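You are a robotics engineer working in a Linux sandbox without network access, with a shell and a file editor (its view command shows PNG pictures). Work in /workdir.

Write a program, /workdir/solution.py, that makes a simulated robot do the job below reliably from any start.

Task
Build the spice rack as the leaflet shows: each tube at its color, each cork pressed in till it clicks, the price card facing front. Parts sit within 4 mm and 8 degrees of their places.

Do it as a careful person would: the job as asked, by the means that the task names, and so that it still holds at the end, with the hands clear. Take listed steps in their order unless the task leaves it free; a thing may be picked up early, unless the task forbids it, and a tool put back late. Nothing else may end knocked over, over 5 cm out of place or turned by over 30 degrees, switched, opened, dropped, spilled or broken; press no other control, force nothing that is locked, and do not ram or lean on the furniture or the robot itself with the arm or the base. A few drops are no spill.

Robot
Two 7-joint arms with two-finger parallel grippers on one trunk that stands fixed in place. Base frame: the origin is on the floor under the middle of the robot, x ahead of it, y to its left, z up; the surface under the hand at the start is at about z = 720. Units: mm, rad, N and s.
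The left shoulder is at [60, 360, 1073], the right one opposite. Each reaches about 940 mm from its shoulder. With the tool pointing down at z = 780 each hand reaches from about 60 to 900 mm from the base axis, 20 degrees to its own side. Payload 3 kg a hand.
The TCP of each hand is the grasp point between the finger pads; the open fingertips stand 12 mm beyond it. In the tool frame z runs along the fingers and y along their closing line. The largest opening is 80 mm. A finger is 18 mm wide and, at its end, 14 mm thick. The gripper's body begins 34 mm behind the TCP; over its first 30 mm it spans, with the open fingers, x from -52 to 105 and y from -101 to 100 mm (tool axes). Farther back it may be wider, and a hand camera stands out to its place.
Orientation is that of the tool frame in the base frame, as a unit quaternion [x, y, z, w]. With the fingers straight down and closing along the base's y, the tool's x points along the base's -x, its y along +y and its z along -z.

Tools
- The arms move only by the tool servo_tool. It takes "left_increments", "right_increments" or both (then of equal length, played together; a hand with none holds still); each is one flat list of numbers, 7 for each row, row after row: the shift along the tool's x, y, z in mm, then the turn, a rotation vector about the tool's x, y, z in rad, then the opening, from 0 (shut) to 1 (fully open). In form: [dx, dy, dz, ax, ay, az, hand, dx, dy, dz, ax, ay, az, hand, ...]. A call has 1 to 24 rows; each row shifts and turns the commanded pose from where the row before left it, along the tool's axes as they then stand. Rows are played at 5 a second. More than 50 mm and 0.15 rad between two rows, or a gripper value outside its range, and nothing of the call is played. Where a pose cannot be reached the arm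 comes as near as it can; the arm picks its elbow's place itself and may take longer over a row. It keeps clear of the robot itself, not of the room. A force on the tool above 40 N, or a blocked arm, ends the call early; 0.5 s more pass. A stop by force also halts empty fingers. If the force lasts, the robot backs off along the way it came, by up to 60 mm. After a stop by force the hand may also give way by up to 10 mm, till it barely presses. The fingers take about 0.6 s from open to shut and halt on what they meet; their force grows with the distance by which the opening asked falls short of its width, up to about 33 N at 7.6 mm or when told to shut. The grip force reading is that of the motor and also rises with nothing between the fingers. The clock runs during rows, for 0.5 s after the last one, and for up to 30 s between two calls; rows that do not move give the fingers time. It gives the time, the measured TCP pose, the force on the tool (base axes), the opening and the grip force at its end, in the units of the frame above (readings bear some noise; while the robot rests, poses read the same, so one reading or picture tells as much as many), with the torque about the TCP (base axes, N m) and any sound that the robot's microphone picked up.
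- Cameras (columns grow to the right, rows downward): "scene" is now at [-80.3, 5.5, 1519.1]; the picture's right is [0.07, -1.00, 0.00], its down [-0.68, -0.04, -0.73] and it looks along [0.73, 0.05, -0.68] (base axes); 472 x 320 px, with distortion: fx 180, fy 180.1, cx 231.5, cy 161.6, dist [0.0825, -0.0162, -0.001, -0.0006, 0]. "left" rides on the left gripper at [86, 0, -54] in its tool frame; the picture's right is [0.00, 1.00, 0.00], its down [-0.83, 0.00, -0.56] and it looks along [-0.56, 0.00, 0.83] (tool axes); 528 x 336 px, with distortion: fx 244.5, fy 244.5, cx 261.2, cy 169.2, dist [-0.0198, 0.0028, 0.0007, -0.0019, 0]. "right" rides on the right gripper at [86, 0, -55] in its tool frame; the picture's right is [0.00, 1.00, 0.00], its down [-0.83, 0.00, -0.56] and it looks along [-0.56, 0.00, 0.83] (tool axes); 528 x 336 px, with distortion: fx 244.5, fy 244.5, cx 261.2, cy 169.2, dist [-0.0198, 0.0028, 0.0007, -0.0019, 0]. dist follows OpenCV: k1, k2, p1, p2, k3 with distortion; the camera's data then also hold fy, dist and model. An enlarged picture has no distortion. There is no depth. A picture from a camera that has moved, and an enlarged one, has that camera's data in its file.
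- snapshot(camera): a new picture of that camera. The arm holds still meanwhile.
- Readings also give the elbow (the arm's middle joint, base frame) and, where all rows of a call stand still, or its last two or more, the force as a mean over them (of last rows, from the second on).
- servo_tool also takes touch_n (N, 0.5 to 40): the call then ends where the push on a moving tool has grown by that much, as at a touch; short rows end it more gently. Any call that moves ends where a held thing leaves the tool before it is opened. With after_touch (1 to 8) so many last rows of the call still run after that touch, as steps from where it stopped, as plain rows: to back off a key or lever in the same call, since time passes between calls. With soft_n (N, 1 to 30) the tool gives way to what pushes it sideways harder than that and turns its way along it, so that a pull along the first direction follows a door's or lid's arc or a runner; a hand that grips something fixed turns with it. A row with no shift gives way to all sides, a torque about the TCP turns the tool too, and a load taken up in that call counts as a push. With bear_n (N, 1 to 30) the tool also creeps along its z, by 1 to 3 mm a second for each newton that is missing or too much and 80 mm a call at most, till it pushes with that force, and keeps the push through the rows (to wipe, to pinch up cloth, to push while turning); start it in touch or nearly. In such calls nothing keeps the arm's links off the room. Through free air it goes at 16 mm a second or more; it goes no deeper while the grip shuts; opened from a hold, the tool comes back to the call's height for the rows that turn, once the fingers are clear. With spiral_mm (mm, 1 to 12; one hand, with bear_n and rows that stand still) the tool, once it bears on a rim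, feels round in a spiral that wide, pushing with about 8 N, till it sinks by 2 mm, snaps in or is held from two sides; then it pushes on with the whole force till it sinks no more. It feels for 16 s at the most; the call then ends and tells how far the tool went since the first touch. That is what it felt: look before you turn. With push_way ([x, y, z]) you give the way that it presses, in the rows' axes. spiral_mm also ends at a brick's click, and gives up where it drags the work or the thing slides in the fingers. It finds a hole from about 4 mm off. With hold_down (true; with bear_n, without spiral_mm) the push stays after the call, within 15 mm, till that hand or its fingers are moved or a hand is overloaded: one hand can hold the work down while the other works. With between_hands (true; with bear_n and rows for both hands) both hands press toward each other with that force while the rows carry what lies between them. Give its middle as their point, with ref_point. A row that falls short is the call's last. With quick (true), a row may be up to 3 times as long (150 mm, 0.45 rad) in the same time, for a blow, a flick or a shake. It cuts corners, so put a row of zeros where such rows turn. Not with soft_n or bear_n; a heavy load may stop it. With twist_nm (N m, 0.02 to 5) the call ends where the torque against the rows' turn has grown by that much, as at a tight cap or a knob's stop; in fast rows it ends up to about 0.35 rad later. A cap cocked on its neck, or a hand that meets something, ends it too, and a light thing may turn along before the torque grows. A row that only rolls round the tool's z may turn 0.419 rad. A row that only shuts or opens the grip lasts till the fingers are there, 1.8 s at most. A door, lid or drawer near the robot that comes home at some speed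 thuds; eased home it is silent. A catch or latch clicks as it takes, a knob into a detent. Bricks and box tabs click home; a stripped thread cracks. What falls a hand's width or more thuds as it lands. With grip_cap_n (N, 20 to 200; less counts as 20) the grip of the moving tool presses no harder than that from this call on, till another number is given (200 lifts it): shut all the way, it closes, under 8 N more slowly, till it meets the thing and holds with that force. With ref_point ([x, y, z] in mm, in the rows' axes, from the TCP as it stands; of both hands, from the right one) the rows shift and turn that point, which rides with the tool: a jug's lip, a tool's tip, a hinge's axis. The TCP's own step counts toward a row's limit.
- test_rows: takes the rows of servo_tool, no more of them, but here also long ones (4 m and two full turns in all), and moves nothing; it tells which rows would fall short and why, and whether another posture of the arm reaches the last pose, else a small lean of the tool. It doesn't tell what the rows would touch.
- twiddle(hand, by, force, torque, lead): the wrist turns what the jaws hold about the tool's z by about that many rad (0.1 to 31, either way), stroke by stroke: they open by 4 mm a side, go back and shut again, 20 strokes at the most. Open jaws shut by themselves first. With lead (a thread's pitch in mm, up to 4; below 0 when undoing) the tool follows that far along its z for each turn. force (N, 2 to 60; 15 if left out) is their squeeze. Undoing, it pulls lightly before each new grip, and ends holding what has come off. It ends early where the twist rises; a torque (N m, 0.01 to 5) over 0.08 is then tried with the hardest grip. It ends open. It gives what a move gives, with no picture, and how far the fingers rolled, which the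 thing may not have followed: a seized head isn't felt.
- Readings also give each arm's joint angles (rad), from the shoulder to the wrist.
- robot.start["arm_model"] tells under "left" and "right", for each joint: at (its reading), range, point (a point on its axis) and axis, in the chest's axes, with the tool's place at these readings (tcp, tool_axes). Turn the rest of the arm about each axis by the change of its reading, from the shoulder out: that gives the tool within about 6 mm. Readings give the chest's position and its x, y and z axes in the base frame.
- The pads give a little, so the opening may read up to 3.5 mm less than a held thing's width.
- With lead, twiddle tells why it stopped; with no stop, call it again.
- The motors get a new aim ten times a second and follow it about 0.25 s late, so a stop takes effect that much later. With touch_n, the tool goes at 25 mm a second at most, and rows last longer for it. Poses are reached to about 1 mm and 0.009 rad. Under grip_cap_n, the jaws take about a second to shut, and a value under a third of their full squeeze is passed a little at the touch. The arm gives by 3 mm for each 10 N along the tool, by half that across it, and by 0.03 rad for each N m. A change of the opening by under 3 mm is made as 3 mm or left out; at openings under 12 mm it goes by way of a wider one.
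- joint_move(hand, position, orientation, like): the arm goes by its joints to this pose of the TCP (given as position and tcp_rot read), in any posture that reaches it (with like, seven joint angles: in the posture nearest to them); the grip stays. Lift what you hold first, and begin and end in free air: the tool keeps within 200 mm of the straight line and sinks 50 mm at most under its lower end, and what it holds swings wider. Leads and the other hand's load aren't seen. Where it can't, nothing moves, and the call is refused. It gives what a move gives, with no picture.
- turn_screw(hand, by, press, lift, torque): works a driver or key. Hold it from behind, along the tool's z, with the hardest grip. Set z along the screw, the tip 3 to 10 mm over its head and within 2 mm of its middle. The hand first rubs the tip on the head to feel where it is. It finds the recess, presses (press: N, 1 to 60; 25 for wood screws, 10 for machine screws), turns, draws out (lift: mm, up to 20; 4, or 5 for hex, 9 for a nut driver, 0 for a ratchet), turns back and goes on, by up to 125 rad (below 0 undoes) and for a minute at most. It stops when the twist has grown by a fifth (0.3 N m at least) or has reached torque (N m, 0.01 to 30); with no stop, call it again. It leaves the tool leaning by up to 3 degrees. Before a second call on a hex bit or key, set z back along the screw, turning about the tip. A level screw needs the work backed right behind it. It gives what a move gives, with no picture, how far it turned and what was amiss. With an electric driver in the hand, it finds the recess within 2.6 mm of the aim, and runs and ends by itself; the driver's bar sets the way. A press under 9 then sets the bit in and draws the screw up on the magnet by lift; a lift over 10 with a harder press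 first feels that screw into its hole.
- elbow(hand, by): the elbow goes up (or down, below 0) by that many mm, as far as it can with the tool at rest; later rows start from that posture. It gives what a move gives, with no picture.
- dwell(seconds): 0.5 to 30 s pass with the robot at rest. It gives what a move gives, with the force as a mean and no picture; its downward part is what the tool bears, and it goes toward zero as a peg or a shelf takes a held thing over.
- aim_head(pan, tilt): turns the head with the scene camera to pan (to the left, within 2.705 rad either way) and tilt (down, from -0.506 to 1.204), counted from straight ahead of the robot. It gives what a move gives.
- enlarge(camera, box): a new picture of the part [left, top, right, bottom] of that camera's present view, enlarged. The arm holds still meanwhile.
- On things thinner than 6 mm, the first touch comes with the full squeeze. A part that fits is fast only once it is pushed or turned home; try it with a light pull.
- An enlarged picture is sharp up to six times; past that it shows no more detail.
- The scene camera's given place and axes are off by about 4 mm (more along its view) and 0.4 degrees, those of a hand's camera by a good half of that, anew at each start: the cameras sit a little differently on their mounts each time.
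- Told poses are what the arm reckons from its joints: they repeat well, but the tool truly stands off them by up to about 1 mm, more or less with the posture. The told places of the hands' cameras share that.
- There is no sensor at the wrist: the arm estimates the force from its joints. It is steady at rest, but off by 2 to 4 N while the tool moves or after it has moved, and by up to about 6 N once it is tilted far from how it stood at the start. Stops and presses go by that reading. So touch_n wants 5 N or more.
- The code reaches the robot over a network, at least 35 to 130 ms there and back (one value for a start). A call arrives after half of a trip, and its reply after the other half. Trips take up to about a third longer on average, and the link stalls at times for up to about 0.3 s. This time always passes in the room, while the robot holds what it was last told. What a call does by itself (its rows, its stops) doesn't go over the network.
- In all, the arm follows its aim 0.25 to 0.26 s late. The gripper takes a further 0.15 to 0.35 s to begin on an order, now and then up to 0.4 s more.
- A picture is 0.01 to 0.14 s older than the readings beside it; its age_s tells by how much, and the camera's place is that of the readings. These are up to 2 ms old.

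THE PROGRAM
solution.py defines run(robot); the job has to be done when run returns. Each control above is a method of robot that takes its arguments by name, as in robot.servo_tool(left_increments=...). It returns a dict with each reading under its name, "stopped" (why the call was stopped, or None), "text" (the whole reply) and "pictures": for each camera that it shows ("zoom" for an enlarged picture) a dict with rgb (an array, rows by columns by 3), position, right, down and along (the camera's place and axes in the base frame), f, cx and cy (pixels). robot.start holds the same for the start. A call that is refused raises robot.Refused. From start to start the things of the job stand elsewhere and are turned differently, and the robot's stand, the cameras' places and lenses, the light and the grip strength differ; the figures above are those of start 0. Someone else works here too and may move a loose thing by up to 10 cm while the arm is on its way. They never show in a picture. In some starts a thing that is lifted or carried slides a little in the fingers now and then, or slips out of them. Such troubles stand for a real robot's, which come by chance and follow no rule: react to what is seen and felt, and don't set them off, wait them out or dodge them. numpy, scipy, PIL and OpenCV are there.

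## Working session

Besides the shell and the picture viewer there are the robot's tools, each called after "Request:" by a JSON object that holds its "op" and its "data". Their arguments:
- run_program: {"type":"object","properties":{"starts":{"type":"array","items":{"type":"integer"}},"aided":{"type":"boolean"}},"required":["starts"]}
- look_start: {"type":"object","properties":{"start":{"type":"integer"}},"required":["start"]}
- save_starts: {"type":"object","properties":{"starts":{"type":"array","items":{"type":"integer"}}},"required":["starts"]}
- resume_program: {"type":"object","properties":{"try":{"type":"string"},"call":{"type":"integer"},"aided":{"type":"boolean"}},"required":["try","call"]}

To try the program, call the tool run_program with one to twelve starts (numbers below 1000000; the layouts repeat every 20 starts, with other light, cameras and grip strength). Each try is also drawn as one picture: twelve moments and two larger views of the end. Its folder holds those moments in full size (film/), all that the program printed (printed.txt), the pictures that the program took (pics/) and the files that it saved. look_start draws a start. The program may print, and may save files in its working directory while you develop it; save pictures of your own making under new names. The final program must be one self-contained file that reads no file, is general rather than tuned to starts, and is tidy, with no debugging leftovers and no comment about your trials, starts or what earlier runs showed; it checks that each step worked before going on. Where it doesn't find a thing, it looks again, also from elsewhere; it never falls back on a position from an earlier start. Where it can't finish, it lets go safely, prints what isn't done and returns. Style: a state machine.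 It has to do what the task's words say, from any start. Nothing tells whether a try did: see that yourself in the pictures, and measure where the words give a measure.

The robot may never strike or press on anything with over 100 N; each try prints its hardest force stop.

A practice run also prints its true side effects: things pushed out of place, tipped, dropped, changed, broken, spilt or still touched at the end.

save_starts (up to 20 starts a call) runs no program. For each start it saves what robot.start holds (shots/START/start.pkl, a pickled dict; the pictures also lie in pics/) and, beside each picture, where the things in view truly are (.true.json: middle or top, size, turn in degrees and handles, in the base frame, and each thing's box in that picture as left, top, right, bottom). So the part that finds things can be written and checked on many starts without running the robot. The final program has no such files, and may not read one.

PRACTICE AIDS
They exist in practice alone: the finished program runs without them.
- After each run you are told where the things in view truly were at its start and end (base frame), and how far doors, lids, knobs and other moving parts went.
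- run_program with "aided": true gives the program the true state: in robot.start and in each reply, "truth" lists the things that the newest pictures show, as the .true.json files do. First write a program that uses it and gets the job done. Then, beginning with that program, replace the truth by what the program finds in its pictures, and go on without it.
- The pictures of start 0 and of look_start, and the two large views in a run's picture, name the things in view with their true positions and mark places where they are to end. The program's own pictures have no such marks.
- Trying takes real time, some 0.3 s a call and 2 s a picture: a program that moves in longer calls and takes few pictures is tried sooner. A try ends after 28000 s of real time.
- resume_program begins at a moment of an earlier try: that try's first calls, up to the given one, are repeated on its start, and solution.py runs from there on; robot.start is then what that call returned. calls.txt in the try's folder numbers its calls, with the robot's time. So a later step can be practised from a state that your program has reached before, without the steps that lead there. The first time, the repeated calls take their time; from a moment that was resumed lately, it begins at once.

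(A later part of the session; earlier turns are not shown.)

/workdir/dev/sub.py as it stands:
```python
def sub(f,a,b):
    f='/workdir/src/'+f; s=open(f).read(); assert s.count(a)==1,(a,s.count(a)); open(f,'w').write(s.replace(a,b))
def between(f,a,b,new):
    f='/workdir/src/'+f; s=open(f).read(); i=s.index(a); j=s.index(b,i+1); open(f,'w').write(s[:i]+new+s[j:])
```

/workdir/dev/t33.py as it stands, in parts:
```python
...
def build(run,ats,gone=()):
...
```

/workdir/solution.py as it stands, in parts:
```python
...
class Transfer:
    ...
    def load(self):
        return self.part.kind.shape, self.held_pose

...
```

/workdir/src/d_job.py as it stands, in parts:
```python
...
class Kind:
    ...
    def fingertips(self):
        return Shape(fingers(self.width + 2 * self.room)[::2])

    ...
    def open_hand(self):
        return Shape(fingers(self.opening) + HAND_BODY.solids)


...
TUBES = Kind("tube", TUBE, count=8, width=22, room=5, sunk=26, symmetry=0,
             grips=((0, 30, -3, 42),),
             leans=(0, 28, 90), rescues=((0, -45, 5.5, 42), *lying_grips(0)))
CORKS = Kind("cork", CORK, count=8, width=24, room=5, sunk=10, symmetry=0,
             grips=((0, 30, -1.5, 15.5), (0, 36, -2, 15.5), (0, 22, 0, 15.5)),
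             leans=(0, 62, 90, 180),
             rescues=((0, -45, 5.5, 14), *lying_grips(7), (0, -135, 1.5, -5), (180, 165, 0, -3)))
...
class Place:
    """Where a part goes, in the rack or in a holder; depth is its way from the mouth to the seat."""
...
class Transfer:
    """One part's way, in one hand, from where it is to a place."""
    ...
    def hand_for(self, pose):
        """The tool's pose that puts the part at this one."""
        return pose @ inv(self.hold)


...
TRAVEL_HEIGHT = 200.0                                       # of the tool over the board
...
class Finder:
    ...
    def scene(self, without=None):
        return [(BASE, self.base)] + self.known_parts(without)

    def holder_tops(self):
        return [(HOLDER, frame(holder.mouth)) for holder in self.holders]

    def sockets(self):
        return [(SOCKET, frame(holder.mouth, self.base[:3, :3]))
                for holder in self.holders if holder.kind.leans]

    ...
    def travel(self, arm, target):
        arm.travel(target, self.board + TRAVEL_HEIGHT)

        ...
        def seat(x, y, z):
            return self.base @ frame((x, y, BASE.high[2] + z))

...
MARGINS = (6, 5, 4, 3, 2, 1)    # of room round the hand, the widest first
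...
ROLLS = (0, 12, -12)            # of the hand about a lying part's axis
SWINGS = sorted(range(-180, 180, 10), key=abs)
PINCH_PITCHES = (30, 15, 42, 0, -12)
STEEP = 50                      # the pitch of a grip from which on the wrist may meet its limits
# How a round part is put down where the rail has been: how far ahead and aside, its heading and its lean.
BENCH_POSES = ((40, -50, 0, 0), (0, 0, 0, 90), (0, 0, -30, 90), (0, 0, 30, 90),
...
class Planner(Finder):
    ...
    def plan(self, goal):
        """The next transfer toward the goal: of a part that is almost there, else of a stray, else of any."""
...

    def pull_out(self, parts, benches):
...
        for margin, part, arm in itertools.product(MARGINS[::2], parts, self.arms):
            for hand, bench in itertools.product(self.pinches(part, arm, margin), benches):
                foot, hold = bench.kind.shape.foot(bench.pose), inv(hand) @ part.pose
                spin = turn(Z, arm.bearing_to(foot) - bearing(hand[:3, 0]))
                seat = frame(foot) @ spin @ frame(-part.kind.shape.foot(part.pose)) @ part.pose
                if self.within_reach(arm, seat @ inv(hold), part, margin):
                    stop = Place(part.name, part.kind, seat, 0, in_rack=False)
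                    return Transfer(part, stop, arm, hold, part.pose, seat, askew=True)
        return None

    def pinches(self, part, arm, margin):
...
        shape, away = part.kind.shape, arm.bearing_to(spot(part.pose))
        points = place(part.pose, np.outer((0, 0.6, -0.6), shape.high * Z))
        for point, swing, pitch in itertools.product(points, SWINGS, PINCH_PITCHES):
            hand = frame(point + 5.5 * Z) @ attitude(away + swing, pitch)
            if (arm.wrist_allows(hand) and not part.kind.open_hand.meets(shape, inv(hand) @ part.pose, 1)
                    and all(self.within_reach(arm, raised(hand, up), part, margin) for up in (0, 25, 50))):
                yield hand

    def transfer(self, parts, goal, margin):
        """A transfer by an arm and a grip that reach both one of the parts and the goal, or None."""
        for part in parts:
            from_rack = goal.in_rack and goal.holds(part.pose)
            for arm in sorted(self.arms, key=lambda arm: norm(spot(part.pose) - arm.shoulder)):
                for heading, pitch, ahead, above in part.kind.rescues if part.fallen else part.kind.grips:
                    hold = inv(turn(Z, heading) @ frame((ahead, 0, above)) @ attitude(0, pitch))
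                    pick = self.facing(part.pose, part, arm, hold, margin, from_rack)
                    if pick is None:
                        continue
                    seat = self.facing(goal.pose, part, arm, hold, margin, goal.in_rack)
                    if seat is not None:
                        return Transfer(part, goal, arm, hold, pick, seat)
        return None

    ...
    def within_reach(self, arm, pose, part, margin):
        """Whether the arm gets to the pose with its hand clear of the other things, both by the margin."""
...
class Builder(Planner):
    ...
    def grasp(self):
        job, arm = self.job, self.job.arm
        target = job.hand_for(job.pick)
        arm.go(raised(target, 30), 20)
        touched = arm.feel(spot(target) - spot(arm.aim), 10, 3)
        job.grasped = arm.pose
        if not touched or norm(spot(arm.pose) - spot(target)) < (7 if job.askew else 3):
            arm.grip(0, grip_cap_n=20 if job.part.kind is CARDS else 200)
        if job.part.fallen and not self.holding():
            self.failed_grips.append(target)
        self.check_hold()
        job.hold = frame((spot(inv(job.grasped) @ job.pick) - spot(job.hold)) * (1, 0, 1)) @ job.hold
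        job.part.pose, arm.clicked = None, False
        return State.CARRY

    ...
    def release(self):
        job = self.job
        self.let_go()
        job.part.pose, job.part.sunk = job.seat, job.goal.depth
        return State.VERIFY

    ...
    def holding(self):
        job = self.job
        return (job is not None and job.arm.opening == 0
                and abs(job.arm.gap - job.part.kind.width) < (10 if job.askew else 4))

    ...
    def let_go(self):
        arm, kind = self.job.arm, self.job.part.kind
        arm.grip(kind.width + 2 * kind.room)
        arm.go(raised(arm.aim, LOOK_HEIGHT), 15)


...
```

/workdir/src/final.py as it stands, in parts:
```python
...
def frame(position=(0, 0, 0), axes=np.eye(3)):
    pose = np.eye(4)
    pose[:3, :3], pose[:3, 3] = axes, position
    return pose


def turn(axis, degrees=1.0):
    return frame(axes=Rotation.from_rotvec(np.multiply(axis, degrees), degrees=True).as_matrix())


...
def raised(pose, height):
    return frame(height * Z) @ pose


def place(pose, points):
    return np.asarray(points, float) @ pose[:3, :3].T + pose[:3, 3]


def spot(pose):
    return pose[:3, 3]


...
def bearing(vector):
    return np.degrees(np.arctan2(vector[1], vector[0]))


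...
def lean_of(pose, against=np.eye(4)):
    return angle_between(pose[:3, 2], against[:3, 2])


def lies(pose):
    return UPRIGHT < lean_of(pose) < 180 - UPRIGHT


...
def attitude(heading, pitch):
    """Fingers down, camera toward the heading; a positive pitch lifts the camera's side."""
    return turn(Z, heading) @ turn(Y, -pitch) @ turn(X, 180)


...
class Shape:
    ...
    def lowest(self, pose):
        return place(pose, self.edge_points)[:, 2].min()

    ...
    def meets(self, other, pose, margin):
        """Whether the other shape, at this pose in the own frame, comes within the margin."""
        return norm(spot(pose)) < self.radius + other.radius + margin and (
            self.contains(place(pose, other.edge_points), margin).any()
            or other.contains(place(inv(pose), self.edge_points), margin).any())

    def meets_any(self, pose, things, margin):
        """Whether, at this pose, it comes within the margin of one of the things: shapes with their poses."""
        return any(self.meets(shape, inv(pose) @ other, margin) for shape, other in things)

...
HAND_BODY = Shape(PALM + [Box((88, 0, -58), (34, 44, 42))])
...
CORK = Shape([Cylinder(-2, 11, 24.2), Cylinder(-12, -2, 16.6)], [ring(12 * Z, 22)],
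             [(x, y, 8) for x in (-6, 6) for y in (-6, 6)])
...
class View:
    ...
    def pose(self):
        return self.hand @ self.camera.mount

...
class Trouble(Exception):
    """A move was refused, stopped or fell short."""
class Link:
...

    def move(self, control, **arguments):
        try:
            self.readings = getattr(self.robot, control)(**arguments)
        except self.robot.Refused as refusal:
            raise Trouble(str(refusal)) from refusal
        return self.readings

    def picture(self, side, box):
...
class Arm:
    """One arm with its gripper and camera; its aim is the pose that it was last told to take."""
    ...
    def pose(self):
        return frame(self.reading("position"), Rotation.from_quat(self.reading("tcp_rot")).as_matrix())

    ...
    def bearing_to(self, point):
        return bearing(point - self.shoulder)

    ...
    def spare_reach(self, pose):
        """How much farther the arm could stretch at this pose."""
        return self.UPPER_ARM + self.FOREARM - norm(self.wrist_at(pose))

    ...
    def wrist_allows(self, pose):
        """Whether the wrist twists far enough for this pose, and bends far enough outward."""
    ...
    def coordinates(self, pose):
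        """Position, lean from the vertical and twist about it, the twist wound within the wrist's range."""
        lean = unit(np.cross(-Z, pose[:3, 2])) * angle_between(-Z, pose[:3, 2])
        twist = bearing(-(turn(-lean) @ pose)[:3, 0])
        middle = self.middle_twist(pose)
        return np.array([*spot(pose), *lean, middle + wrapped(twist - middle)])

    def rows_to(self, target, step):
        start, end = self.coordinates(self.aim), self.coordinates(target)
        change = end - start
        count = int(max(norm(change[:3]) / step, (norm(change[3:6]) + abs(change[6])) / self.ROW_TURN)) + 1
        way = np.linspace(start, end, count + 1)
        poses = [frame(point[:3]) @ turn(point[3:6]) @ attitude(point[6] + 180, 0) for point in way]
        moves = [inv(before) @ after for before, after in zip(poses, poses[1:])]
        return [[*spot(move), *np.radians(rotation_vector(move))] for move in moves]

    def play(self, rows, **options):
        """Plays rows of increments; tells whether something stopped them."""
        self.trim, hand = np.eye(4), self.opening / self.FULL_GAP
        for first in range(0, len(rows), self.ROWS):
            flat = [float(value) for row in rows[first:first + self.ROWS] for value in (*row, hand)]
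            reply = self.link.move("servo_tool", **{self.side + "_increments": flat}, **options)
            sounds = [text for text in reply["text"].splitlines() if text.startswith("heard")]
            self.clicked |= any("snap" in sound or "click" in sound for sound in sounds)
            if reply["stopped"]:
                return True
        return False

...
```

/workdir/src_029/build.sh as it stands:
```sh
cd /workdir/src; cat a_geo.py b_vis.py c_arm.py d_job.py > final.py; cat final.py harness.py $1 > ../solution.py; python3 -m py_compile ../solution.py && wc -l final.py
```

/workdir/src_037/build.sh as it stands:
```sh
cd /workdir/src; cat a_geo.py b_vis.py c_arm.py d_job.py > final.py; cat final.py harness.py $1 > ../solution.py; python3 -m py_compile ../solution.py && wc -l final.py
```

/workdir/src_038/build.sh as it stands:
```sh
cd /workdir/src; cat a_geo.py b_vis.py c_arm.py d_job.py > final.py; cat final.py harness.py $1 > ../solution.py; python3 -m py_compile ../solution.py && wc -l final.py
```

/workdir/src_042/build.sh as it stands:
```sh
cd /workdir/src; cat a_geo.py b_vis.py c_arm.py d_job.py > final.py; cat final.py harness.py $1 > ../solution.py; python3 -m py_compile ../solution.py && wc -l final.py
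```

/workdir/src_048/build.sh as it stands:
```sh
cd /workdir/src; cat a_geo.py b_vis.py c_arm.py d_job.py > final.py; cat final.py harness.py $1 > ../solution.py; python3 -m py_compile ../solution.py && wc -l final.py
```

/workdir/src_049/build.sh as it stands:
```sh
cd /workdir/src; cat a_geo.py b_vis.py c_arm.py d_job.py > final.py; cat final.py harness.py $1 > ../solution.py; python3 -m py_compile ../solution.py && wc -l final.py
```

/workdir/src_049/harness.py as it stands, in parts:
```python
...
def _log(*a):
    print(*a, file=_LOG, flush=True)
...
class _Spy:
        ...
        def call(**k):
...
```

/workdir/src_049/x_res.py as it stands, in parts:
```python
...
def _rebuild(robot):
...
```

Request:
{"op": "resume_program", "data": {"try": "051_start128", "call": 487, "aided": true}}

```text
start 128: the program ran to its end; ended at 1574 s after 231 calls; force stops 0; side effects: none; picture: runs/053_start128/film.png
truly, at the start (base frame, mm): dark rack end middle [672.0, 305.0, 767.0], turned -90.0 degrees; dark rack end middle [672.0, 375.0, 767.0], turned -90.0 degrees; holed rack rail middle [677.0, 70.0, 745.0], turned -90.0 degrees; yellow turmeric tube middle [857.0, 393.0, 779.0], turned -90.0 degrees; red paprika tube middle [767.0, 341.0, 779.0], turned -90.0 degrees; green matcha tube middle [857.0, 289.0, 779.0], turned -90.0 degrees; cream garlic tube middle [767.0, 445.0, 779.0], turned -90.0 degrees; brown cacao tube middle [767.0, 289.0, 779.0], turned -90.0 degrees; pink rock salt tube middle [857.0, 341.0, 779.0], turned -90.0 degrees; black nigella tube middle [767.0, 393.0, 779.0], turned -90.0 degrees; purple beet tube middle [857.0, 445.0, 779.0], turned -90.0 degrees; spice price card middle [667.0, -175.0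, 754.0], turned -90.0 degrees; cork stopper middle [747.0, -155.0, 744.0], turned 90.0 degrees; cork stopper middle [747.0, -207.0, 744.0], turned 90.0 degrees; cork stopper middle [747.0, -259.0, 744.0], turned 90.0 degrees; cork stopper middle [747.0, -311.0, 744.0], turned 90.0 degrees
truly, at the end (base frame, mm): dark rack end middle [825.0, -82.0, 772.0], turned -90.0 degrees; dark rack end middle [825.0, 223.0, 772.0], turned -90.0 degrees; holed rack rail middle [825.0, 71.0, 801.0], turned -90.0 degrees; yellow turmeric tube middle [824.0, 190.0, 785.0], turned -155.0 degrees; red paprika tube middle [825.0, 156.0, 785.0], turned -142.0 degrees; green matcha tube middle [824.0, 122.0, 785.0], turned -138.0 degrees; cream garlic tube middle [824.0, 88.0, 785.0], turned -152.0 degrees; brown cacao tube middle [825.0, 53.0, 785.0], turned -140.0 degrees; pink rock salt tube middle [824.0, 19.0, 785.0], turned -145.0 degrees; black nigella tube middle [824.0, -15.0, 785.0], turned -159.0 degrees; purple beet tube middle [824.0, -48.0, 785.0], turned -151.0 degrees; spice price card middle [667.0, -175.0, 754.0], turned -90.0 degrees; cork stopper middle [825.0, 190.0, 837.0], turned 66.0 degrees; cork stopper middle [825.0, 122.0, 837.0], turned 78.0 degrees; cork stopper middle [825.0, 53.0, 837.0], turned 136.0 degrees; cork stopper middle [825.0, -14.0, 837.0], turned 138.0 degrees
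choose: no cork is in sight and within reach
choose: no cork is in sight and within reach
choose: no cork is in sight and within reach
choose: no cork is in sight and within reach
choose: no cork is in sight and within reach
choose: no cork is in sight and within reach
choose: no cork is in sight and within reach
choose: no cork is in sight and within reach
choose: no cork is in sight and within reach
choose: no cork is in sight and within reach
choose: no cork is in sight and within reach
choose: no cork is in sight and within reach
not done: cork, card
```

```bash
cd /workdir; tail -2 /tmp/a.txt; grep STRAY runs/053_start128/log.txt | head -3; cat > dev/t45.py <<'EOF'
import sys; sys.argv=['x']
src=open('dev/t33.py').read().split("if __name__")[0]; exec(src)
D,b=build('051_start128',range(18),[18])
part=b.parts[18]; part.strayed=True; goal=b.places[18]; arm=b.arms[1]
part.pose=frame((860.3,-127.8,740.6))@turn(Z,187)@turn(Y,88)@turn(Z,180); print(lean_of(part.pose),bearing(part.pose[:3,2]),part.pose[:3,0])
things=b.scene(part); away=arm.bearing_to(spot(part.pose))
for pitch in (0,15,22,30,42,50):
  row=''
  for sw in range(-90,91,10):
    h=frame(spot(part.pose)+5.5*Z)@attitude(away+sw,pitch); m=2
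    k=''
    k+='R' if arm.spare_reach(h)<2*m else ''
    k+='W' if not arm.wrist_allows(h) else ''
    k+='B' if HAND_BODY.meets_any(h,things,m) else ''
    k+='H' if HAND_BODY.meets_any(h,b.holder_tops(),m) else ''
    k+='L' if HAND_BODY.lowest(h)<b.board+m else ''
    k+='F' if CORKS.fingertips.meets_any(h,things,-2.5) else ''
    k+='S' if CORKS.fingertips.meets_any(h,b.sockets(),-2.5) else ''
    k+='O' if CORKS.open_hand.meets(CORK,inv(h)@part.pose,1) else ''
    k+='u' if not k and not all(b.within_reach(arm,raised(h,u),part,m) for u in (0,25,50)) else ''
    row+=f'{sw}:{k or "ok"} '
  print(pitch,row)
EOF
python3 dev/t45.py
```

```text
720 ..............       
None
  STRAY cork [ 861.6 -127.1  741.3] lean 87 head 8 true [825.0, -14.0, 837.0] yaw 138.0 tilt 1 err [  36.6 -113.1  -95.7]
  STRAY cork [ 861.5 -127.2  741.1] lean 86 head 6 true [825.0, -14.0, 837.0] yaw 138.0 tilt 1 err [  36.5 -113.2  -95.9]
  STRAY cork [ 861.3 -126.9  741.1] lean 88 head 7 true [825.0, -14.0, 837.0] yaw 138.0 tilt 1 err [  36.3 -112.9  -95.9]
88.0 -173.00000000000003 [0.03 0.   1.  ]
0 -90:RBS -80:RBS -70:RBS -60:RBS -50:RB -40:RB -30:RB -20:RB -10:RB 0:RB 10:RB 20:RB 30:RWB 40:RWB 50:RWB 60:RWB 70:RWBS 80:RWBS 90:RBS 
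15 -90:RBS -80:RBS -70:RBS -60:RBS -50:RB -40:RB -30:RB -20:B -10:B 0:B 10:B 20:B 30:RWB 40:RWB 50:RWB 60:RW 70:RWBS 80:RWBS 90:RBS 
22 -90:RBS -80:RBS -70:RBS -60:RBS -50:RB -40:B -30:B -20:B -10:B 0:B 10:B 20:B 30:WB 40:WB 50:RW 60:RW 70:RWS 80:RWBS 90:RBS 
30 -90:RBS -80:RBS -70:RBS -60:RB -50:B -40:B -30:B -20:B -10:B 0:B 10:B 20:B 30:WB 40:WB 50:W 60:RW 70:RWS 80:RWBS 90:RS 
42 -90:RBS -80:RBS -70:RBS -60:B -50:B -40:B -30:B -20:B -10:B 0:B 10:B 20:B 30:WB 40:W 50:W 60:W 70:RWS 80:RWS 90:RS 
50 -90:RBS -80:RBS -70:RBS -60:B -50:B -40:BH -30:BH -20:BH -10:BH 0:BH 10:BH 20:BH 30:WBH 40:WH 50:WH 60:WH 70:RWHS 80:RWHS 90:RS 
```

```bash
cd /workdir && python3 - <<'EOF'
exec(open('dev/sub.py').read())
sub('d_job.py',"""            if (arm.wrist_allows(hand) and not part.kind.open_hand.meets(shape, inv(hand) @ part.pose, 1)
""","""            easy = pitch > 0 and abs(swing) <= EASY_SWING
            if ((easy or arm.wrist_allows(hand))
                    and not part.kind.open_hand.meets(shape, inv(hand) @ part.pose, 1)
""")
sub('d_job.py',"""PINCH_PITCHES =""","""EASY_SWING = 50                 # of a pitched hand from straight away, which the wrist always allows
PINCH_PITCHES =""")
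sub('d_job.py',"""        if job.part.fallen and not self.holding():
            self.failed_grips.append(target)
""","")
sub('d_job.py',"""        if job:
            self.let_go()
""","""        if job:
            self.failed_grips += [job.hand_for(job.pick)] if job.part.fallen else []
            self.let_go()
""")
EOF
grep -q "^MOST_TROUBLES" src/x_res.py || sed -i '2i MOST_TROUBLES = 4' src/x_res.py
sh src/build.sh x_res.py; cat >> dev/t45.py <<'EOF'
for h in (7,):
    part.pose=frame((861.5,-127.1,741.1))@turn(Z,187)@turn(Y,-87); print(bearing(part.pose[:3,2]),part.pose[:3,0])
    t=time.time(); j=b.plan(goal)
    print(j and (j.arm.side,j.askew,j.arm.coordinates(j.hand_for(j.pick)),j.arm.coordinates(j.hand_for(j.seat)),spot(j.seat),bearing(j.seat[:3,2])),time.time()-t)
EOF
python3 dev/t45.py | tail -2
```

```text
1675 final.py
6.999999999999989 [-0.05 -0.01  1.  ]
('right', True, array([ 861.5 , -127.1 ,  746.6 ,   27.45,  -12.1 ,    0.  ,  246.2 ]), array([711.91,  22.02, 746.32,  15.04, -25.96,   0.  , 210.08]), array([711.91,  22.02, 740.82]), np.float64(-29.12364817528424)) 6.098111152648926
```

```bash
cd /workdir && python3 - <<'EOF'
exec(open('dev/sub.py').read())
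sub('d_job.py',"""        for margin, part, arm in itertools.product(MARGINS[::2], parts, self.arms):
""","""        benches = [bench for bench in benches if lies(bench.pose)]
        for margin, part, arm in itertools.product(MARGINS[::2], parts, self.arms):
""")
EOF
sh src/build.sh x_res.py; python3 dev/t45.py | tail -1
```

```text
1676 final.py
('right', True, array([ 861.5 , -127.1 ,  746.6 ,   27.45,  -12.1 ,    0.  ,  246.2 ]), array([671.74,  71.68, 746.32,  17.17, -24.6 ,   0.  , 214.92]), array([671.74,  71.68, 740.82]), np.float64(-24.28697091678577)) 5.9511964321136475
```

Request:
{"op": "resume_program", "data": {"try": "051_start128", "call": 487}}

```text
start 128: the program ran to its end; ended at 1049 s after 91 calls; force stops 0; side effects: none; picture: runs/054_start128/film.png
truly, at the start (base frame, mm): dark rack end middle [672.0, 305.0, 767.0], turned -90.0 degrees; dark rack end middle [672.0, 375.0, 767.0], turned -90.0 degrees; holed rack rail middle [677.0, 70.0, 745.0], turned -90.0 degrees; yellow turmeric tube middle [857.0, 393.0, 779.0], turned -90.0 degrees; red paprika tube middle [767.0, 341.0, 779.0], turned -90.0 degrees; green matcha tube middle [857.0, 289.0, 779.0], turned -90.0 degrees; cream garlic tube middle [767.0, 445.0, 779.0], turned -90.0 degrees; brown cacao tube middle [767.0, 289.0, 779.0], turned -90.0 degrees; pink rock salt tube middle [857.0, 341.0, 779.0], turned -90.0 degrees; black nigella tube middle [767.0, 393.0, 779.0], turned -90.0 degrees; purple beet tube middle [857.0, 445.0, 779.0], turned -90.0 degrees; spice price card middle [667.0, -175.0, 754.0], turned -90.0 degrees; cork stopper middle [747.0, -155.0, 744.0], turned 90.0 degrees; cork stopper middle [747.0, -207.0, 744.0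], turned 90.0 degrees; cork stopper middle [747.0, -259.0, 744.0], turned 90.0 degrees; cork stopper middle [747.0, -311.0, 744.0], turned 90.0 degrees
truly, at the end (base frame, mm): dark rack end middle [825.0, -82.0, 772.0], turned -90.0 degrees; dark rack end middle [825.0, 223.0, 772.0], turned -90.0 degrees; holed rack rail middle [825.0, 71.0, 801.0], turned -90.0 degrees; yellow turmeric tube middle [824.0, 190.0, 785.0], turned -155.0 degrees; red paprika tube middle [825.0, 156.0, 785.0], turned -142.0 degrees; green matcha tube middle [824.0, 122.0, 785.0], turned -138.0 degrees; cream garlic tube middle [824.0, 88.0, 785.0], turned -152.0 degrees; brown cacao tube middle [825.0, 53.0, 785.0], turned -140.0 degrees; pink rock salt tube middle [824.0, 19.0, 785.0], turned -145.0 degrees; black nigella tube middle [824.0, -15.0, 785.0], turned -159.0 degrees; purple beet tube middle [824.0, -48.0, 785.0], turned -151.0 degrees; spice price card middle [667.0, -175.0, 754.0], turned -90.0 degrees; cork stopper middle [824.0, 190.0, 837.0], turned 66.0 degrees; cork stopper middle [824.0, 122.0, 837.0], turned 78.0 degrees; cork stopper middle [825.0, 53.0, 837.0], turned 136.0 degrees; cork stopper middle [825.0, -15.0, 837.0], turned 138.0 degrees
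grasp: the right hand does not reach [ 862. -128.  777.]
choose: no cork is in sight and within reach
choose: no cork is in sight and within reach
choose: no cork is in sight and within reach
not done: cork, card
```

```bash
cd /workdir && grep -v "  fit" runs/054_start128/log.txt | cut -c1-420 | head -24; python3 - <<'EOF'
import pickle,numpy as np
d=pickle.load(open('runs/054_start128/data.pkl','rb'))
for j in d['joints'][9:20]: print(j)
s=pickle.load(open('shots/128/start.pkl','rb')); print(s['arm_model']['right']['range'])
EOF
cat src/x_probe.py; grep -l test_rows -r dev src runs/0*/solution.py | head -3
```

```text
  RACK moved 2.7 to [813.2  70.7 737.6] 
  STRAY cork [ 861.6 -127.   741.1] lean 87 head 6 
  search -> CHOOSE call 18
== cork right -> [671.5  71.  740.8] from [ 861.6 -127.   741.1] grip 113 call 18 t817
  TROUBLE grasp the right hand does not reach [ 862. -128.  777.] call 26
  recover -> CHOOSE call 28
  RACK moved 0.7 to [812.8  70.1 737.6] 
  STRAY cork [ 861.3 -127.3  741. ] lean 87 head 6 
  search -> CHOOSE call 53
  TROUBLE choose no cork is in sight and within reach call 53
  recover -> CHOOSE call 53
  RACK moved 0.8 to [813.4  70.6 737.6] 
  STRAY cork [ 861.7 -127.4  740.7] lean 87 head 7 
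  search -> CHOOSE call 71
  TROUBLE choose no cork is in sight and within reach call 71
  recover -> CHOOSE call 71
  RACK moved 0.5 to [813.   70.5 737.6] 
  STRAY cork [ 861.3 -127.2  741.2] lean 88 head 7 
  search -> CHOOSE call 89
  TROUBLE choose no cork is in sight and within reach call 89
end 1049.0 calls 89
(18, 'right', [-1.504, 0.634, 1.52, 2.58, 0.429, 0.115, -1.515], [576.3, -299.6, 948.1], [154.8, -544.1, 1324.9])
(19, 'right', [-0.499, 1.384, 1.232, 1.25, -0.932, 0.639, -3.648], [861.0, -127.5, 928.7], [373.9, -443.0, 1105.2])
(20, 'right', [-0.499, 1.382, 1.229, 1.251, -0.932, 0.634, -3.643], [861.1, -127.5, 928.2], [373.9, -443.0, 1105.2])
(21, 'right', [-0.476, 1.724, 1.382, 1.122, -1.292, 0.654, -3.646], [860.9, -126.7, 812.7], [373.0, -430.0, 1010.0])
(22, 'right', [-0.471, 1.73, 1.367, 1.117, -1.297, 0.642, -3.646], [859.4, -126.7, 802.2], [371.9, -429.0, 1006.0])
(25, 'right', [-0.473, 1.73, 1.367, 1.117, -1.297, 0.642, -3.646], [859.5, -126.8, 802.3], [371.9, -429.0, 1006.0])
(26, 'right', [-0.476, 1.735, 1.36, 1.124, -1.299, 0.634, -3.644], [857.4, -127.1, 797.1], [372.0, -430.1, 1003.9])
(27, 'right', [-0.473, 1.735, 1.358, 1.121, -1.299, 0.634, -3.644], [857.4, -126.2, 796.9], [372.1, -429.0, 1004.0])
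(28, 'right', [-0.494, 1.559, 1.262, 1.208, -1.127, 0.606, -3.622], [857.8, -127.1, 851.5], [376.0, -441.2, 1051.9])
(29, 'right', [-0.527, 1.44, 1.307, 1.264, -1.077, 0.677, -3.58], [857.9, -126.9, 928.7], [373.0, -450.0, 1093.0])
(30, 'right', [-1.525, 0.796, 1.403, 2.581, -0.389, 0.106, -0.881], [576.4, -298.1, 946.9], [151.9, -592.0, 1284.0])
[[-2.86234, 2.86234], [-1.72788, 1.72788], [-2.86234, 2.86234], [0.10472, 3.03687], [-2.86234, 2.86234], [-0.57596, 3.12414], [-3.64774, 2.07694]]
# log only: the own wide view of the rack at each align
_mh = Builder.measure_hold
def _mh2(self, job, views):
    if job.goal.in_rack:
        m = Matcher(BASE, WOOD, [self.look(job.arm, spot(self.base), 300)], others=[*self.scene()[1:], job.load])
        f = m.fit(self.base, (8, 8, 0, 0, 0, 1.5), (2, 2, 0, 0, 0, 0.3))
        _log(f"  PROBE {job.part.name} {job.arm.side[0]} s={f.score:.2f} {spot(f.pose) - (812, 70, 738)} {rotation_vector(f.pose)[2]:.2f}")
    _mh(self, job, views)
Builder.measure_hold = _mh2
dev/e4.py
runs/006_start0/solution.py
runs/026_start1/solution.py
```

```bash
cd /workdir && cat src/x_res.py > src/x_map.py && cat >> src/x_map.py <<'EOF'
def run(robot):
    b = _rebuild(robot); arm = b.arms[1]
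    arm.opening = 40; arm.aim = arm.pose
    p = np.array([861.5, -127.1, 746.6]); away = arm.bearing_to(p)
    b.travel(arm, frame(p + 180 * Z) @ attitude(away + 30, 42))
    for pitch in (30, 36, 42, 47):
        for sw in (25, 30, 35, 40, 45, 50, 60):
            h = frame(p) @ attitude(away + sw, pitch); aim = arm.aim
            rows = arm.rows_to(raised(h, 180), 45); arm.aim = raised(h, 180); rows += arm.rows_to(h, 45); arm.aim = aim
            t = _tm.time(); rep = robot.test_rows(right_increments=[float(v) for r in rows for v in (*r, 0.5)])
            _log(pitch, sw, f"{_tm.time() - t:.1f}s", [k for k in rep if k not in ("text",)][:6] if sw == 25 and pitch == 30 else "", rep["text"][:330].replace("\n", " | "))
EOF
sh src/build.sh x_map.py
```

```text
1676 final.py
```

Request:
{"op": "resume_program", "data": {"try": "051_start128", "call": 487}}

```text
start 128: the program crashed; ended at 789 s after 11 calls; force stops 0; side effects: none; picture: runs/055_start128/film.png
truly, at the start (base frame, mm): dark rack end middle [672.0, 305.0, 767.0], turned -90.0 degrees; dark rack end middle [672.0, 375.0, 767.0], turned -90.0 degrees; holed rack rail middle [677.0, 70.0, 745.0], turned -90.0 degrees; yellow turmeric tube middle [857.0, 393.0, 779.0], turned -90.0 degrees; red paprika tube middle [767.0, 341.0, 779.0], turned -90.0 degrees; green matcha tube middle [857.0, 289.0, 779.0], turned -90.0 degrees; cream garlic tube middle [767.0, 445.0, 779.0], turned -90.0 degrees; brown cacao tube middle [767.0, 289.0, 779.0], turned -90.0 degrees; pink rock salt tube middle [857.0, 341.0, 779.0], turned -90.0 degrees; black nigella tube middle [767.0, 393.0, 779.0], turned -90.0 degrees; purple beet tube middle [857.0, 445.0, 779.0], turned -90.0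 degrees; spice price card middle [667.0, -175.0, 754.0], turned -90.0 degrees; cork stopper middle [747.0, -155.0, 744.0], turned 90.0 degrees; cork stopper middle [747.0, -207.0, 744.0], turned 90.0 degrees; cork stopper middle [747.0, -259.0, 744.0], turned 90.0 degrees; cork stopper middle [747.0, -311.0, 744.0], turned 90.0 degrees
truly, at the end (base frame, mm): dark rack end middle [825.0, -82.0, 772.0], turned -90.0 degrees; dark rack end middle [825.0, 223.0, 772.0], turned -90.0 degrees; holed rack rail middle [825.0, 71.0, 801.0], turned -90.0 degrees; yellow turmeric tube middle [824.0, 190.0, 785.0], turned -155.0 degrees; red paprika tube middle [825.0, 156.0, 785.0], turned -142.0 degrees; green matcha tube middle [824.0, 122.0, 785.0], turned -138.0 degrees; cream garlic tube middle [824.0, 88.0, 785.0], turned -152.0 degrees; brown cacao tube middle [825.0, 53.0, 785.0], turned -140.0 degrees; pink rock salt tube middle [824.0, 19.0, 785.0], turned -145.0 degrees; black nigella tube middle [824.0, -15.0, 785.0], turned -159.0 degrees; purple beet tube middle [824.0, -48.0, 785.0], turned -151.0 degrees; spice price card middle [667.0, -175.0, 754.0], turned -90.0 degrees; cork stopper middle [825.0, 190.0, 837.0], turned 66.0 degrees; cork stopper middle [825.0, 122.0, 837.0], turned 78.0 degrees; cork stopper middle [825.0, 53.0, 837.0], turned 136.0 degrees; cork stopper middle [825.0, -14.0, 837.0], turned 138.0 degrees
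Traceback (most recent call last):
  File "solution.py", line 1835, in run
    t = _tm.time(); rep = robot.test_rows(right_increments=[float(v) for r in rows for v in (*r, 0.5)])
                          ~~~~~~~~~~~~~~~^^^^^^^^^^^^^^^^^^^^^^^^^^^^^^^^^^^^^^^^^^^^^^^^^^^^^^^^^^^^^^
Refused: increments must be a list of 7 to 168 entries
```

```bash
cd /workdir && cat runs/055_start128/log.txt | cut -c1-360
```

```text
30 25 0.2s ['stopped', 'every row is in reach', 'pictures'] every row is in reach
30 30 0.1s  every row is in reach
30 35 0.3s  every row is in reach
30 40 0.4s  right hand would fall short: row 8 (row 8: joint 2, 7 at its end (1 is at the shoulder); short by 13.0 mm and 0.0 rad; another posture of the arm reaches the last pose)
30 45 0.4s  right hand would fall short: row 5, 7, 8, 9 (row 5: joint 2, 7 at its end (1 is at the shoulder); short by 12.0 mm and 0.0 rad; another posture of the arm reaches the last pose)
30 50 0.3s  right hand would fall short: row 5, 7, 8, 9, 10 (row 5: joint 2, 7 at its end (1 is at the shoulder); short by 0.0 mm and 0.07 rad; another posture of the arm reaches the last pose)
```

```bash
cd /workdir && python3 - <<'EOF'
s=open('src/x_map.py').read()
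s=s.replace("    for pitch in (30, 36, 42, 47):","    Arm.ROW_TURN = 20\n    for pitch in (36, 42, 47):").replace("(25, 30, 35, 40, 45, 50, 60)","(30, 35, 40, 45, 50, 55)")
open('src/x_map.py','w').write(s)
EOF
sh src/build.sh x_map.py; sed -i 's/for pitch in (0,15,22,30,42,50):/for pitch in (30,36,42,47):/; s/for sw in range(-90,91,10):/for sw in range(20,61,5):/' dev/t45.py; python3 dev/t45.py
```

```text
1676 final.py
88.0 -173.00000000000003 [0.03 0.   1.  ]
30 20:B 25:WB 30:WB 35:WB 40:WB 45:W 50:W 55:W 60:RW 
36 20:B 25:WB 30:WB 35:WB 40:WB 45:W 50:W 55:W 60:RW 
42 20:B 25:WB 30:WB 35:WB 40:W 45:W 50:W 55:W 60:W 
47 20:BH 25:WBH 30:WBH 35:WH 40:WH 45:WH 50:WH 55:WH 60:WH 
6.999999999999989 [-0.05 -0.01  1.  ]
('right', True, array([ 861.5 , -127.1 ,  746.6 ,   27.45,  -12.1 ,    0.  ,  246.2 ]), array([671.74,  71.68, 746.32,  17.17, -24.6 ,   0.  , 214.92]), array([671.74,  71.68, 740.82]), np.float64(-24.28697091678577)) 5.343048810958862
```

Request:
{"op": "resume_program", "data": {"try": "051_start128", "call": 487}}

```text
start 128: the program ran to its end; ended at 790 s after 22 calls; force stops 0; side effects: none; picture: runs/056_start128/film.png
truly, at the start (base frame, mm): dark rack end middle [672.0, 305.0, 767.0], turned -90.0 degrees; dark rack end middle [672.0, 375.0, 767.0], turned -90.0 degrees; holed rack rail middle [677.0, 70.0, 745.0], turned -90.0 degrees; yellow turmeric tube middle [857.0, 393.0, 779.0], turned -90.0 degrees; red paprika tube middle [767.0, 341.0, 779.0], turned -90.0 degrees; green matcha tube middle [857.0, 289.0, 779.0], turned -90.0 degrees; cream garlic tube middle [767.0, 445.0, 779.0], turned -90.0 degrees; brown cacao tube middle [767.0, 289.0, 779.0], turned -90.0 degrees; pink rock salt tube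 middle [857.0, 341.0, 779.0], turned -90.0 degrees; black nigella tube middle [767.0, 393.0, 779.0], turned -90.0 degrees; purple beet tube middle [857.0, 445.0, 779.0], turned -90.0 degrees; spice price card middle [667.0, -175.0, 754.0], turned -90.0 degrees; cork stopper middle [747.0, -155.0, 744.0], turned 90.0 degrees; cork stopper middle [747.0, -207.0, 744.0], turned 90.0 degrees; cork stopper middle [747.0, -259.0, 744.0], turned 90.0 degrees; cork stopper middle [747.0, -311.0, 744.0], turned 90.0 degrees
truly, at the end (base frame, mm): dark rack end middle [825.0, -82.0, 772.0], turned -90.0 degrees; dark rack end middle [825.0, 223.0, 772.0], turned -90.0 degrees; holed rack rail middle [825.0, 71.0, 801.0], turned -90.0 degrees; yellow turmeric tube middle [824.0, 190.0, 785.0], turned -155.0 degrees; red paprika tube middle [825.0, 156.0, 785.0], turned -142.0 degrees; green matcha tube middle [824.0, 122.0, 785.0], turned -138.0 degrees; cream garlic tube middle [824.0, 88.0, 785.0], turned -152.0 degrees; brown cacao tube middle [825.0, 53.0, 785.0], turned -140.0 degrees; pink rock salt tube middle [824.0, 19.0, 785.0], turned -145.0 degrees; black nigella tube middle [824.0, -15.0, 785.0], turned -159.0 degrees; purple beet tube middle [824.0, -48.0, 785.0], turned -151.0 degrees; spice price card middle [667.0, -175.0, 754.0], turned -90.0 degrees; cork stopper middle [825.0, 190.0, 837.0], turned 66.0 degrees; cork stopper middle [825.0, 122.0, 837.0], turned 78.0 degrees; cork stopper middle [825.0, 53.0, 837.0], turned 136.0 degrees; cork stopper middle [825.0, -14.0, 837.0], turned 138.0 degrees
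```

```bash
cd /workdir && cat runs/056_start128/log.txt | cut -c1-260
```

```text
36 30 0.2s  every row is in reach
36 35 0.2s  every row is in reach
36 40 0.5s  right hand would fall short: row 6 (row 6: joint 2, 7 at its end (1 is at the shoulder); short by 37.0 mm and 0.0 rad; another posture of the arm reaches the last pose)
36 45 0.3s  right hand would fall short: row 3, 4, 5, 6, 7 (row 3: joint 2, 7 at its end (1 is at the shoulder); short by 13.0 mm and 0.017 rad; another posture of the arm reaches the last pose)
36 50 0.3s  right hand would fall short: row 2, 3, 4, 5, 6, 7 (row 2: joint 2, 7 at its end (1 is at the shoulder); short by 1.0 mm and 0.087 rad; another posture of the arm reaches the last pose)
36 55 0.2s  every row is in reach
42 30 0.2s  every row is in reach
42 35 0.2s  every row is in reach
42 40 0.4s  right hand would fall short: row 5, 6 (row 5: joint 2, 7 at its end (1 is at the shoulder); short by 35.0 mm and 0.0 rad; another posture of the arm reaches the last pose)
42 45 0.3s  right hand would fall short: row 4, 5, 6, 7 (row 4: joint 2, 7 at its end (1 is at the shoulder); short by 25.0 mm and 0.017 rad; another posture of the arm reaches the last pose)
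42 50 0.3s  right hand would fall short: row 2, 3, 4, 5, 6, 7 (row 2: joint 2, 7 at its end (1 is at the shoulder); short by 2.0 mm and 0.105 rad; another posture of the arm reaches the last pose)
42 55 0.3s  every row is in reach
47 30 0.2s  every row is in reach
47 35 0.4s  right hand would fall short: row 6 (row 6: joint 2, 7 at its end (1 is at the shoulder); short by 22.0 mm and 0.0 rad; another posture of the arm reaches the last pose)
47 40 0.3s  right hand would fall short: row 4, 5, 6 (row 4: joint 2, 7 at its end (1 is at the shoulder); short by 25.0 mm and 0.017 rad; another posture of the arm reaches the last pose)
47 45 0.3s  right hand would fall short: row 3, 4, 5, 6, 7 (row 3: joint 2, 7 at its end (1 is at the shoulder); short by 13.0 mm and 0.017 rad; another posture of the arm reaches the last pose)
47 50 0.3s  right hand would fall short: row 2, 3, 4, 5, 6, 7 (row 2: joint 2, 7 at its end (1 is at the shoulder); short by 2.0 mm and 0.122 rad; another posture of the arm reaches the last pose)
47 55 0.3s  every row is in reach
```

```bash
cd /workdir && python3 - <<'EOF'
exec(open('dev/sub.py').read())
sub('c_arm.py',"""    def rows_to(self, target, step):
        start, end = self.coordinates(self.aim), self.coordinates(target)
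        change = end - start
        count = int(max(norm(change[:3]) / step, (norm(change[3:6]) + abs(change[6])) / self.ROW_TURN)) + 1
""","""    def rows_between(self, origin, target, step, spin):
        start, end = self.coordinates(origin), self.coordinates(target)
        change = end - start
        count = int(max(norm(change[:3]) / step, (norm(change[3:6]) + abs(change[6])) / spin)) + 1
""")
sub('c_arm.py',"""    def play(self, rows, **options):
        \"\"\"Plays rows of increments; tells whether something stopped them.\"\"\"
        self.trim, hand = np.eye(4), self.opening / self.FULL_GAP
        for first in range(0, len(rows), self.ROWS):
            flat = [float(value) for row in rows[first:first + self.ROWS] for value in (*row, hand)]
            reply = self.link.move("servo_tool", **{self.side + "_increments": flat}, **options)
""","""    def rows_to(self, target, step):
        return self.rows_between(self.aim, target, step, self.ROW_TURN)

    def increments(self, rows):
        hand = self.opening / self.FULL_GAP
        return {self.side + "_increments": [float(value) for row in rows for value in (*row, hand)]}

    def reaches(self, target, height):
        \"\"\"Asks the robot whether the arm gets over the target at this height, and down to it.\"\"\"
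        above = raised(target, height - spot(target)[2])
        rows = self.rows_between(self.aim, above, 100, 30) + self.rows_between(above, target, 50, 30)
        return "fall short" not in self.link.call("test_rows", **self.increments(rows))["text"]

    def play(self, rows, **options):
        \"\"\"Plays rows of increments; tells whether something stopped them.\"\"\"
        self.trim = np.eye(4)
        for first in range(0, len(rows), self.ROWS):
            reply = self.link.move("servo_tool", **self.increments(rows[first:first + self.ROWS]), **options)
""")
sub('c_arm.py',"""    def move(self, control, **arguments):
        try:
            self.readings = getattr(self.robot, control)(**arguments)
        except self.robot.Refused as refusal:
            raise Trouble(str(refusal)) from refusal
        return self.readings
""","""    def call(self, control, **arguments):
        try:
            return getattr(self.robot, control)(**arguments)
        except self.robot.Refused as refusal:
            raise Trouble(str(refusal)) from refusal

    def move(self, control, **arguments):
        self.readings = self.call(control, **arguments)
        return self.readings
""")
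between('d_job.py',"    def pull_out(","    def transfer(",'''    def pull_out(self, parts, benches):
        """A transfer of a hemmed-in part, pinched from whichever side is open, to a bench as it lies."""
        feet = [bench.kind.shape.foot(bench.pose) for bench in benches if lies(bench.pose)]
        pinches = ((part, arm, hand) for margin in MARGINS[::2] for part in parts for arm in self.arms
                   for hand in self.pinches(part, arm, margin))
        for part, arm, hand in pinches if feet else ():
            for foot in feet:
                spin = turn(Z, arm.bearing_to(foot) - bearing(hand[:3, 0]))
                way = frame(foot) @ spin @ frame(-part.kind.shape.foot(part.pose))
                if self.within_reach(arm, way @ hand, part, 1):
                    stop = Place(part.name, part.kind, way @ part.pose, 0, in_rack=False)
                    return Transfer(part, stop, arm, inv(hand) @ part.pose, part.pose, stop.pose, askew=True)
        return None

    def pinches(self, part, arm, margin):
        """The poses, at any heading, to which the open fingers can come down on both sides of the part."""
        shape, away = part.kind.shape, arm.bearing_to(spot(part.pose))
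        points = place(part.pose, np.outer((0, 0.6, -0.6) if part.kind is TUBES else 0, shape.high * Z))
        for point, swing, pitch in itertools.product(points, SWINGS, PINCH_PITCHES):
            hand = frame(point + 5.5 * Z) @ attitude(away + swing, pitch)
            if (all(self.within_reach(arm, raised(hand, rise), part, margin) for rise in (0, 25, 50))
                    and not part.kind.open_hand.meets(shape, inv(hand) @ part.pose, 1)
                    and arm.reaches(hand, self.board + TRAVEL_HEIGHT)):
                yield hand

''')
sub('d_job.py',"""EASY_SWING = 50                 # of a pitched hand from straight away, which the wrist always allows
""","")
sub('d_job.py',"""SWINGS = sorted(range(-180, 180, 10), key=abs)
PINCH_PITCHES = (30, 15, 42, 0, -12)
""","")
sub('d_job.py',"""# How a round part is put down""","""SWINGS = sorted(range(-180, 180, 10), key=abs)    # of the hand from pointing away from its shoulder
PINCH_PITCHES = (30, 15, 42, 0, -12)
# How a round part is put down""")
EOF
sh src/build.sh x_res.py; awk 'length>110{print FNR": "$0}' src/final.py; cat >> dev/t45.py <<'EOF'
EOF
sed -i 's/^things=b.scene(part)/Arm.reaches=lambda s,h,z: (print("ask",np.round(s.coordinates(h))), s.coordinates(h)[6]<0)[1]\nthings=b.scene(part)/' dev/t45.py; python3 dev/t45.py | tail -8
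```

```text
1690 final.py
6.999999999999989 [-0.05 -0.01  1.  ]
ask [ 862. -127.  747.   27.  -12.    0.  246.]
ask [ 862. -127.  747.   38.  -17.    0.  246.]
ask [ 862. -127.  747.   35.  -23.    0.  236.]
ask [ 862. -127.  747.   27.  -12.    0.  246.]
ask [ 862. -127.  747.   38.  -17.    0.  246.]
ask [ 862. -127.  747.   41.  -10.    0. -104.]
('right', True, array([ 861.5 , -127.1 ,  746.6 ,   40.79,  -10.02,    0.  , -103.8 ]), array([672.13,  72.36, 746.32,  24.04, -34.44,   0.  , 214.92]), array([672.13,  72.36, 740.82]), np.float64(-34.28697091678577)) 5.590728282928467
```

Request:
{"op": "resume_program", "data": {"try": "051_start128", "call": 487}}

```text
start 128: the program ran to its end; ended at 1136 s after 152 calls; force stops 0; side effects: none; picture: runs/057_start128/film.png
truly, at the start (base frame, mm): dark rack end middle [672.0, 305.0, 767.0], turned -90.0 degrees; dark rack end middle [672.0, 375.0, 767.0], turned -90.0 degrees; holed rack rail middle [677.0, 70.0, 745.0], turned -90.0 degrees; yellow turmeric tube middle [857.0, 393.0, 779.0], turned -90.0 degrees; red paprika tube middle [767.0, 341.0, 779.0], turned -90.0 degrees; green matcha tube middle [857.0, 289.0, 779.0], turned -90.0 degrees; cream garlic tube middle [767.0, 445.0, 779.0], turned -90.0 degrees; brown cacao tube middle [767.0, 289.0, 779.0], turned -90.0 degrees; pink rock salt tube middle [857.0, 341.0, 779.0], turned -90.0 degrees; black nigella tube middle [767.0, 393.0, 779.0], turned -90.0 degrees; purple beet tube middle [857.0, 445.0, 779.0], turned -90.0 degrees; spice price card middle [667.0, -175.0, 754.0], turned -90.0 degrees; cork stopper middle [747.0, -155.0, 744.0], turned 90.0 degrees; cork stopper middle [747.0, -207.0, 744.0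], turned 90.0 degrees; cork stopper middle [747.0, -259.0, 744.0], turned 90.0 degrees; cork stopper middle [747.0, -311.0, 744.0], turned 90.0 degrees
truly, at the end (base frame, mm): dark rack end middle [825.0, -82.0, 772.0], turned -90.0 degrees; dark rack end middle [825.0, 223.0, 772.0], turned -90.0 degrees; holed rack rail middle [825.0, 71.0, 801.0], turned -90.0 degrees; yellow turmeric tube middle [824.0, 190.0, 785.0], turned -155.0 degrees; red paprika tube middle [825.0, 156.0, 785.0], turned -142.0 degrees; green matcha tube middle [824.0, 122.0, 785.0], turned -138.0 degrees; cream garlic tube middle [824.0, 88.0, 785.0], turned -152.0 degrees; brown cacao tube middle [825.0, 53.0, 785.0], turned -140.0 degrees; pink rock salt tube middle [824.0, 19.0, 785.0], turned -145.0 degrees; black nigella tube middle [824.0, -15.0, 785.0], turned -159.0 degrees; purple beet tube middle [824.0, -48.0, 785.0], turned -152.0 degrees; spice price card middle [782.0, 71.0, 760.0], turned -91.0 degrees; cork stopper middle [824.0, 190.0, 837.0], turned 66.0 degrees; cork stopper middle [824.0, 122.0, 837.0], turned 78.0 degrees; cork stopper middle [825.0, 53.0, 837.0], turned 136.0 degrees; cork stopper middle [824.0, -15.0, 837.0], turned 138.0 degrees
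carry: stopped in row 4 (right hand): the held thing left the tool; the commanded pose is now the measured one
the rack is built
```

```bash
cd /workdir && grep -v "  fit" runs/057_start128/log.txt | cut -c1-220 | head -60
```

```text
  RACK moved 2.5 to [813.1  70.4 737.6] 
  STRAY cork [ 861.6 -127.3  740.9] lean 87 head 7 
  search -> CHOOSE call 18
== cork right -> [672.1  72.4 740.8] from [ 861.6 -127.3  740.9] grip 101 call 23 t817
    #30 t861 r {'touch_n': 10} [861.9, -126.9, 746.6] F[0.2, 0.5, 0.4] gap 40.0 []
    #31 t862 r {'grip_cap_n': 200} [861.9, -127.0, 746.6] F[-0.3, 0.1, -0.5] gap 23.5 []
    #33 t865 r {} [861.8, -127.0, 921.7] F[0.9, 0.5, -1.8] gap 0.0 ['stopped in row 4 (right hand): the held thing left the tool; the commanded pose is now the measured one']
  TROUBLE carry stopped in row 4 (right hand): the held thing left the tool; the commanded pose is now the measured one call 33
  recover -> CHOOSE call 35
  RACK moved 0.6 to [812.7  70.  737.6] 
  STRAY cork [ 857.7 -136.3  740.9] lean 86 head -18 
  search -> CHOOSE call 58
== cork right -> [672.3  72.6 740.8] from [ 857.7 -136.3  740.9] grip 95 call 59 t926
    #66 t970 r {'touch_n': 10} [855.3, -136.4, 750.9] F[0.6, 0.5, -0.8] gap 40.0 []
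    #67 t971 r {'grip_cap_n': 200} [855.4, -136.4, 751.0] F[0.1, 0.7, 0.2] gap 23.2 []
    #73 t981 r {'touch_n': 12} [671.2, 71.9, 754.7] F[1.3, 0.7, 1.4] gap 23.2 []
    #74 t982 r {'touch_n': 7.0} [671.1, 72.0, 751.1] F[0.6, -0.2, 2.2] gap 23.2 []
  insert -> RELEASE short 1.0 clicked False 
  verify BAD
  RACK moved 0.6 to [813.2  70.4 737.6] 
  STRAY cork [674.5  72.5 741.7] lean 89 head -58 
  search -> CHOOSE call 97
== cork right -> [824.4 -48.6 836.6] from [674.5  72.5 741.7] grip 70 call 97 t1026
    #103 t1070 r {'touch_n': 10} [677.8, 65.9, 745.4] F[-0.6, 0.0, 0.5] gap 40.3 []
    #104 t1071 r {'grip_cap_n': 200} [677.8, 66.0, 745.4] F[-0.5, 0.1, 0.8] gap 22.9 []
  hold [ 5.9 -0.1  7. ] pitch 70.0 -> INSERT
    #113 t1085 r {'touch_n': 12} [822.5, -50.0, 859.5] F[1.0, -0.5, -0.4] gap 22.9 []
    #117 t1089 r {'touch_n': 7.0} [822.8, -49.8, 847.2] F[0.8, -1.2, -0.2] gap 22.9 ["stopped in row 7 (right hand): the force on the tool changed by as much as was asked; the commanded pose now lies on the row's line, a
  insert -> PRESS short 2.6 clicked False 
    #118 t1093 r {'touch_n': 22} [823.2, -50.8, 833.6] F[1.9, -0.7, -0.1] gap 22.9 ['heard: snap', "stopped in row 14 (right hand): the force on the tool changed by as much as was asked; the commanded pose now lies on th
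  press -> RELEASE short -10.9 clicked True 
  verify OK
== card right -> [783.2  70.6 759.6] from [ 666.1 -174.7  754.1] grip 45 call 120 t1096
    #127 t1108 r {'touch_n': 10} [664.2, -174.9, 769.1] F[0.6, -0.8, 1.1] gap 79.8 []
    #128 t1110 r {'grip_cap_n': 20} [664.0, -174.4, 769.9] F[0.4, 0.0, -0.1] gap 59.7 []
  hold [-11.7  -0.   16.7] pitch 45.0 -> INSERT
    #136 t1121 r {'touch_n': 12} [780.0, 70.4, 797.2] F[0.8, -0.3, 0.2] gap 59.4 []
    #140 t1125 r {'touch_n': 7.0} [779.2, 70.7, 781.0] F[-0.1, -0.7, 1.1] gap 59.4 ["stopped in row 8 (right hand): the force on the tool changed by as much as was asked; the commanded pose now lies on the row's line, as
  insert -> RELEASE short 1.3 clicked False 
  verify OK
  inspect -> FINISH call 150
end 1135.4 calls 150
```

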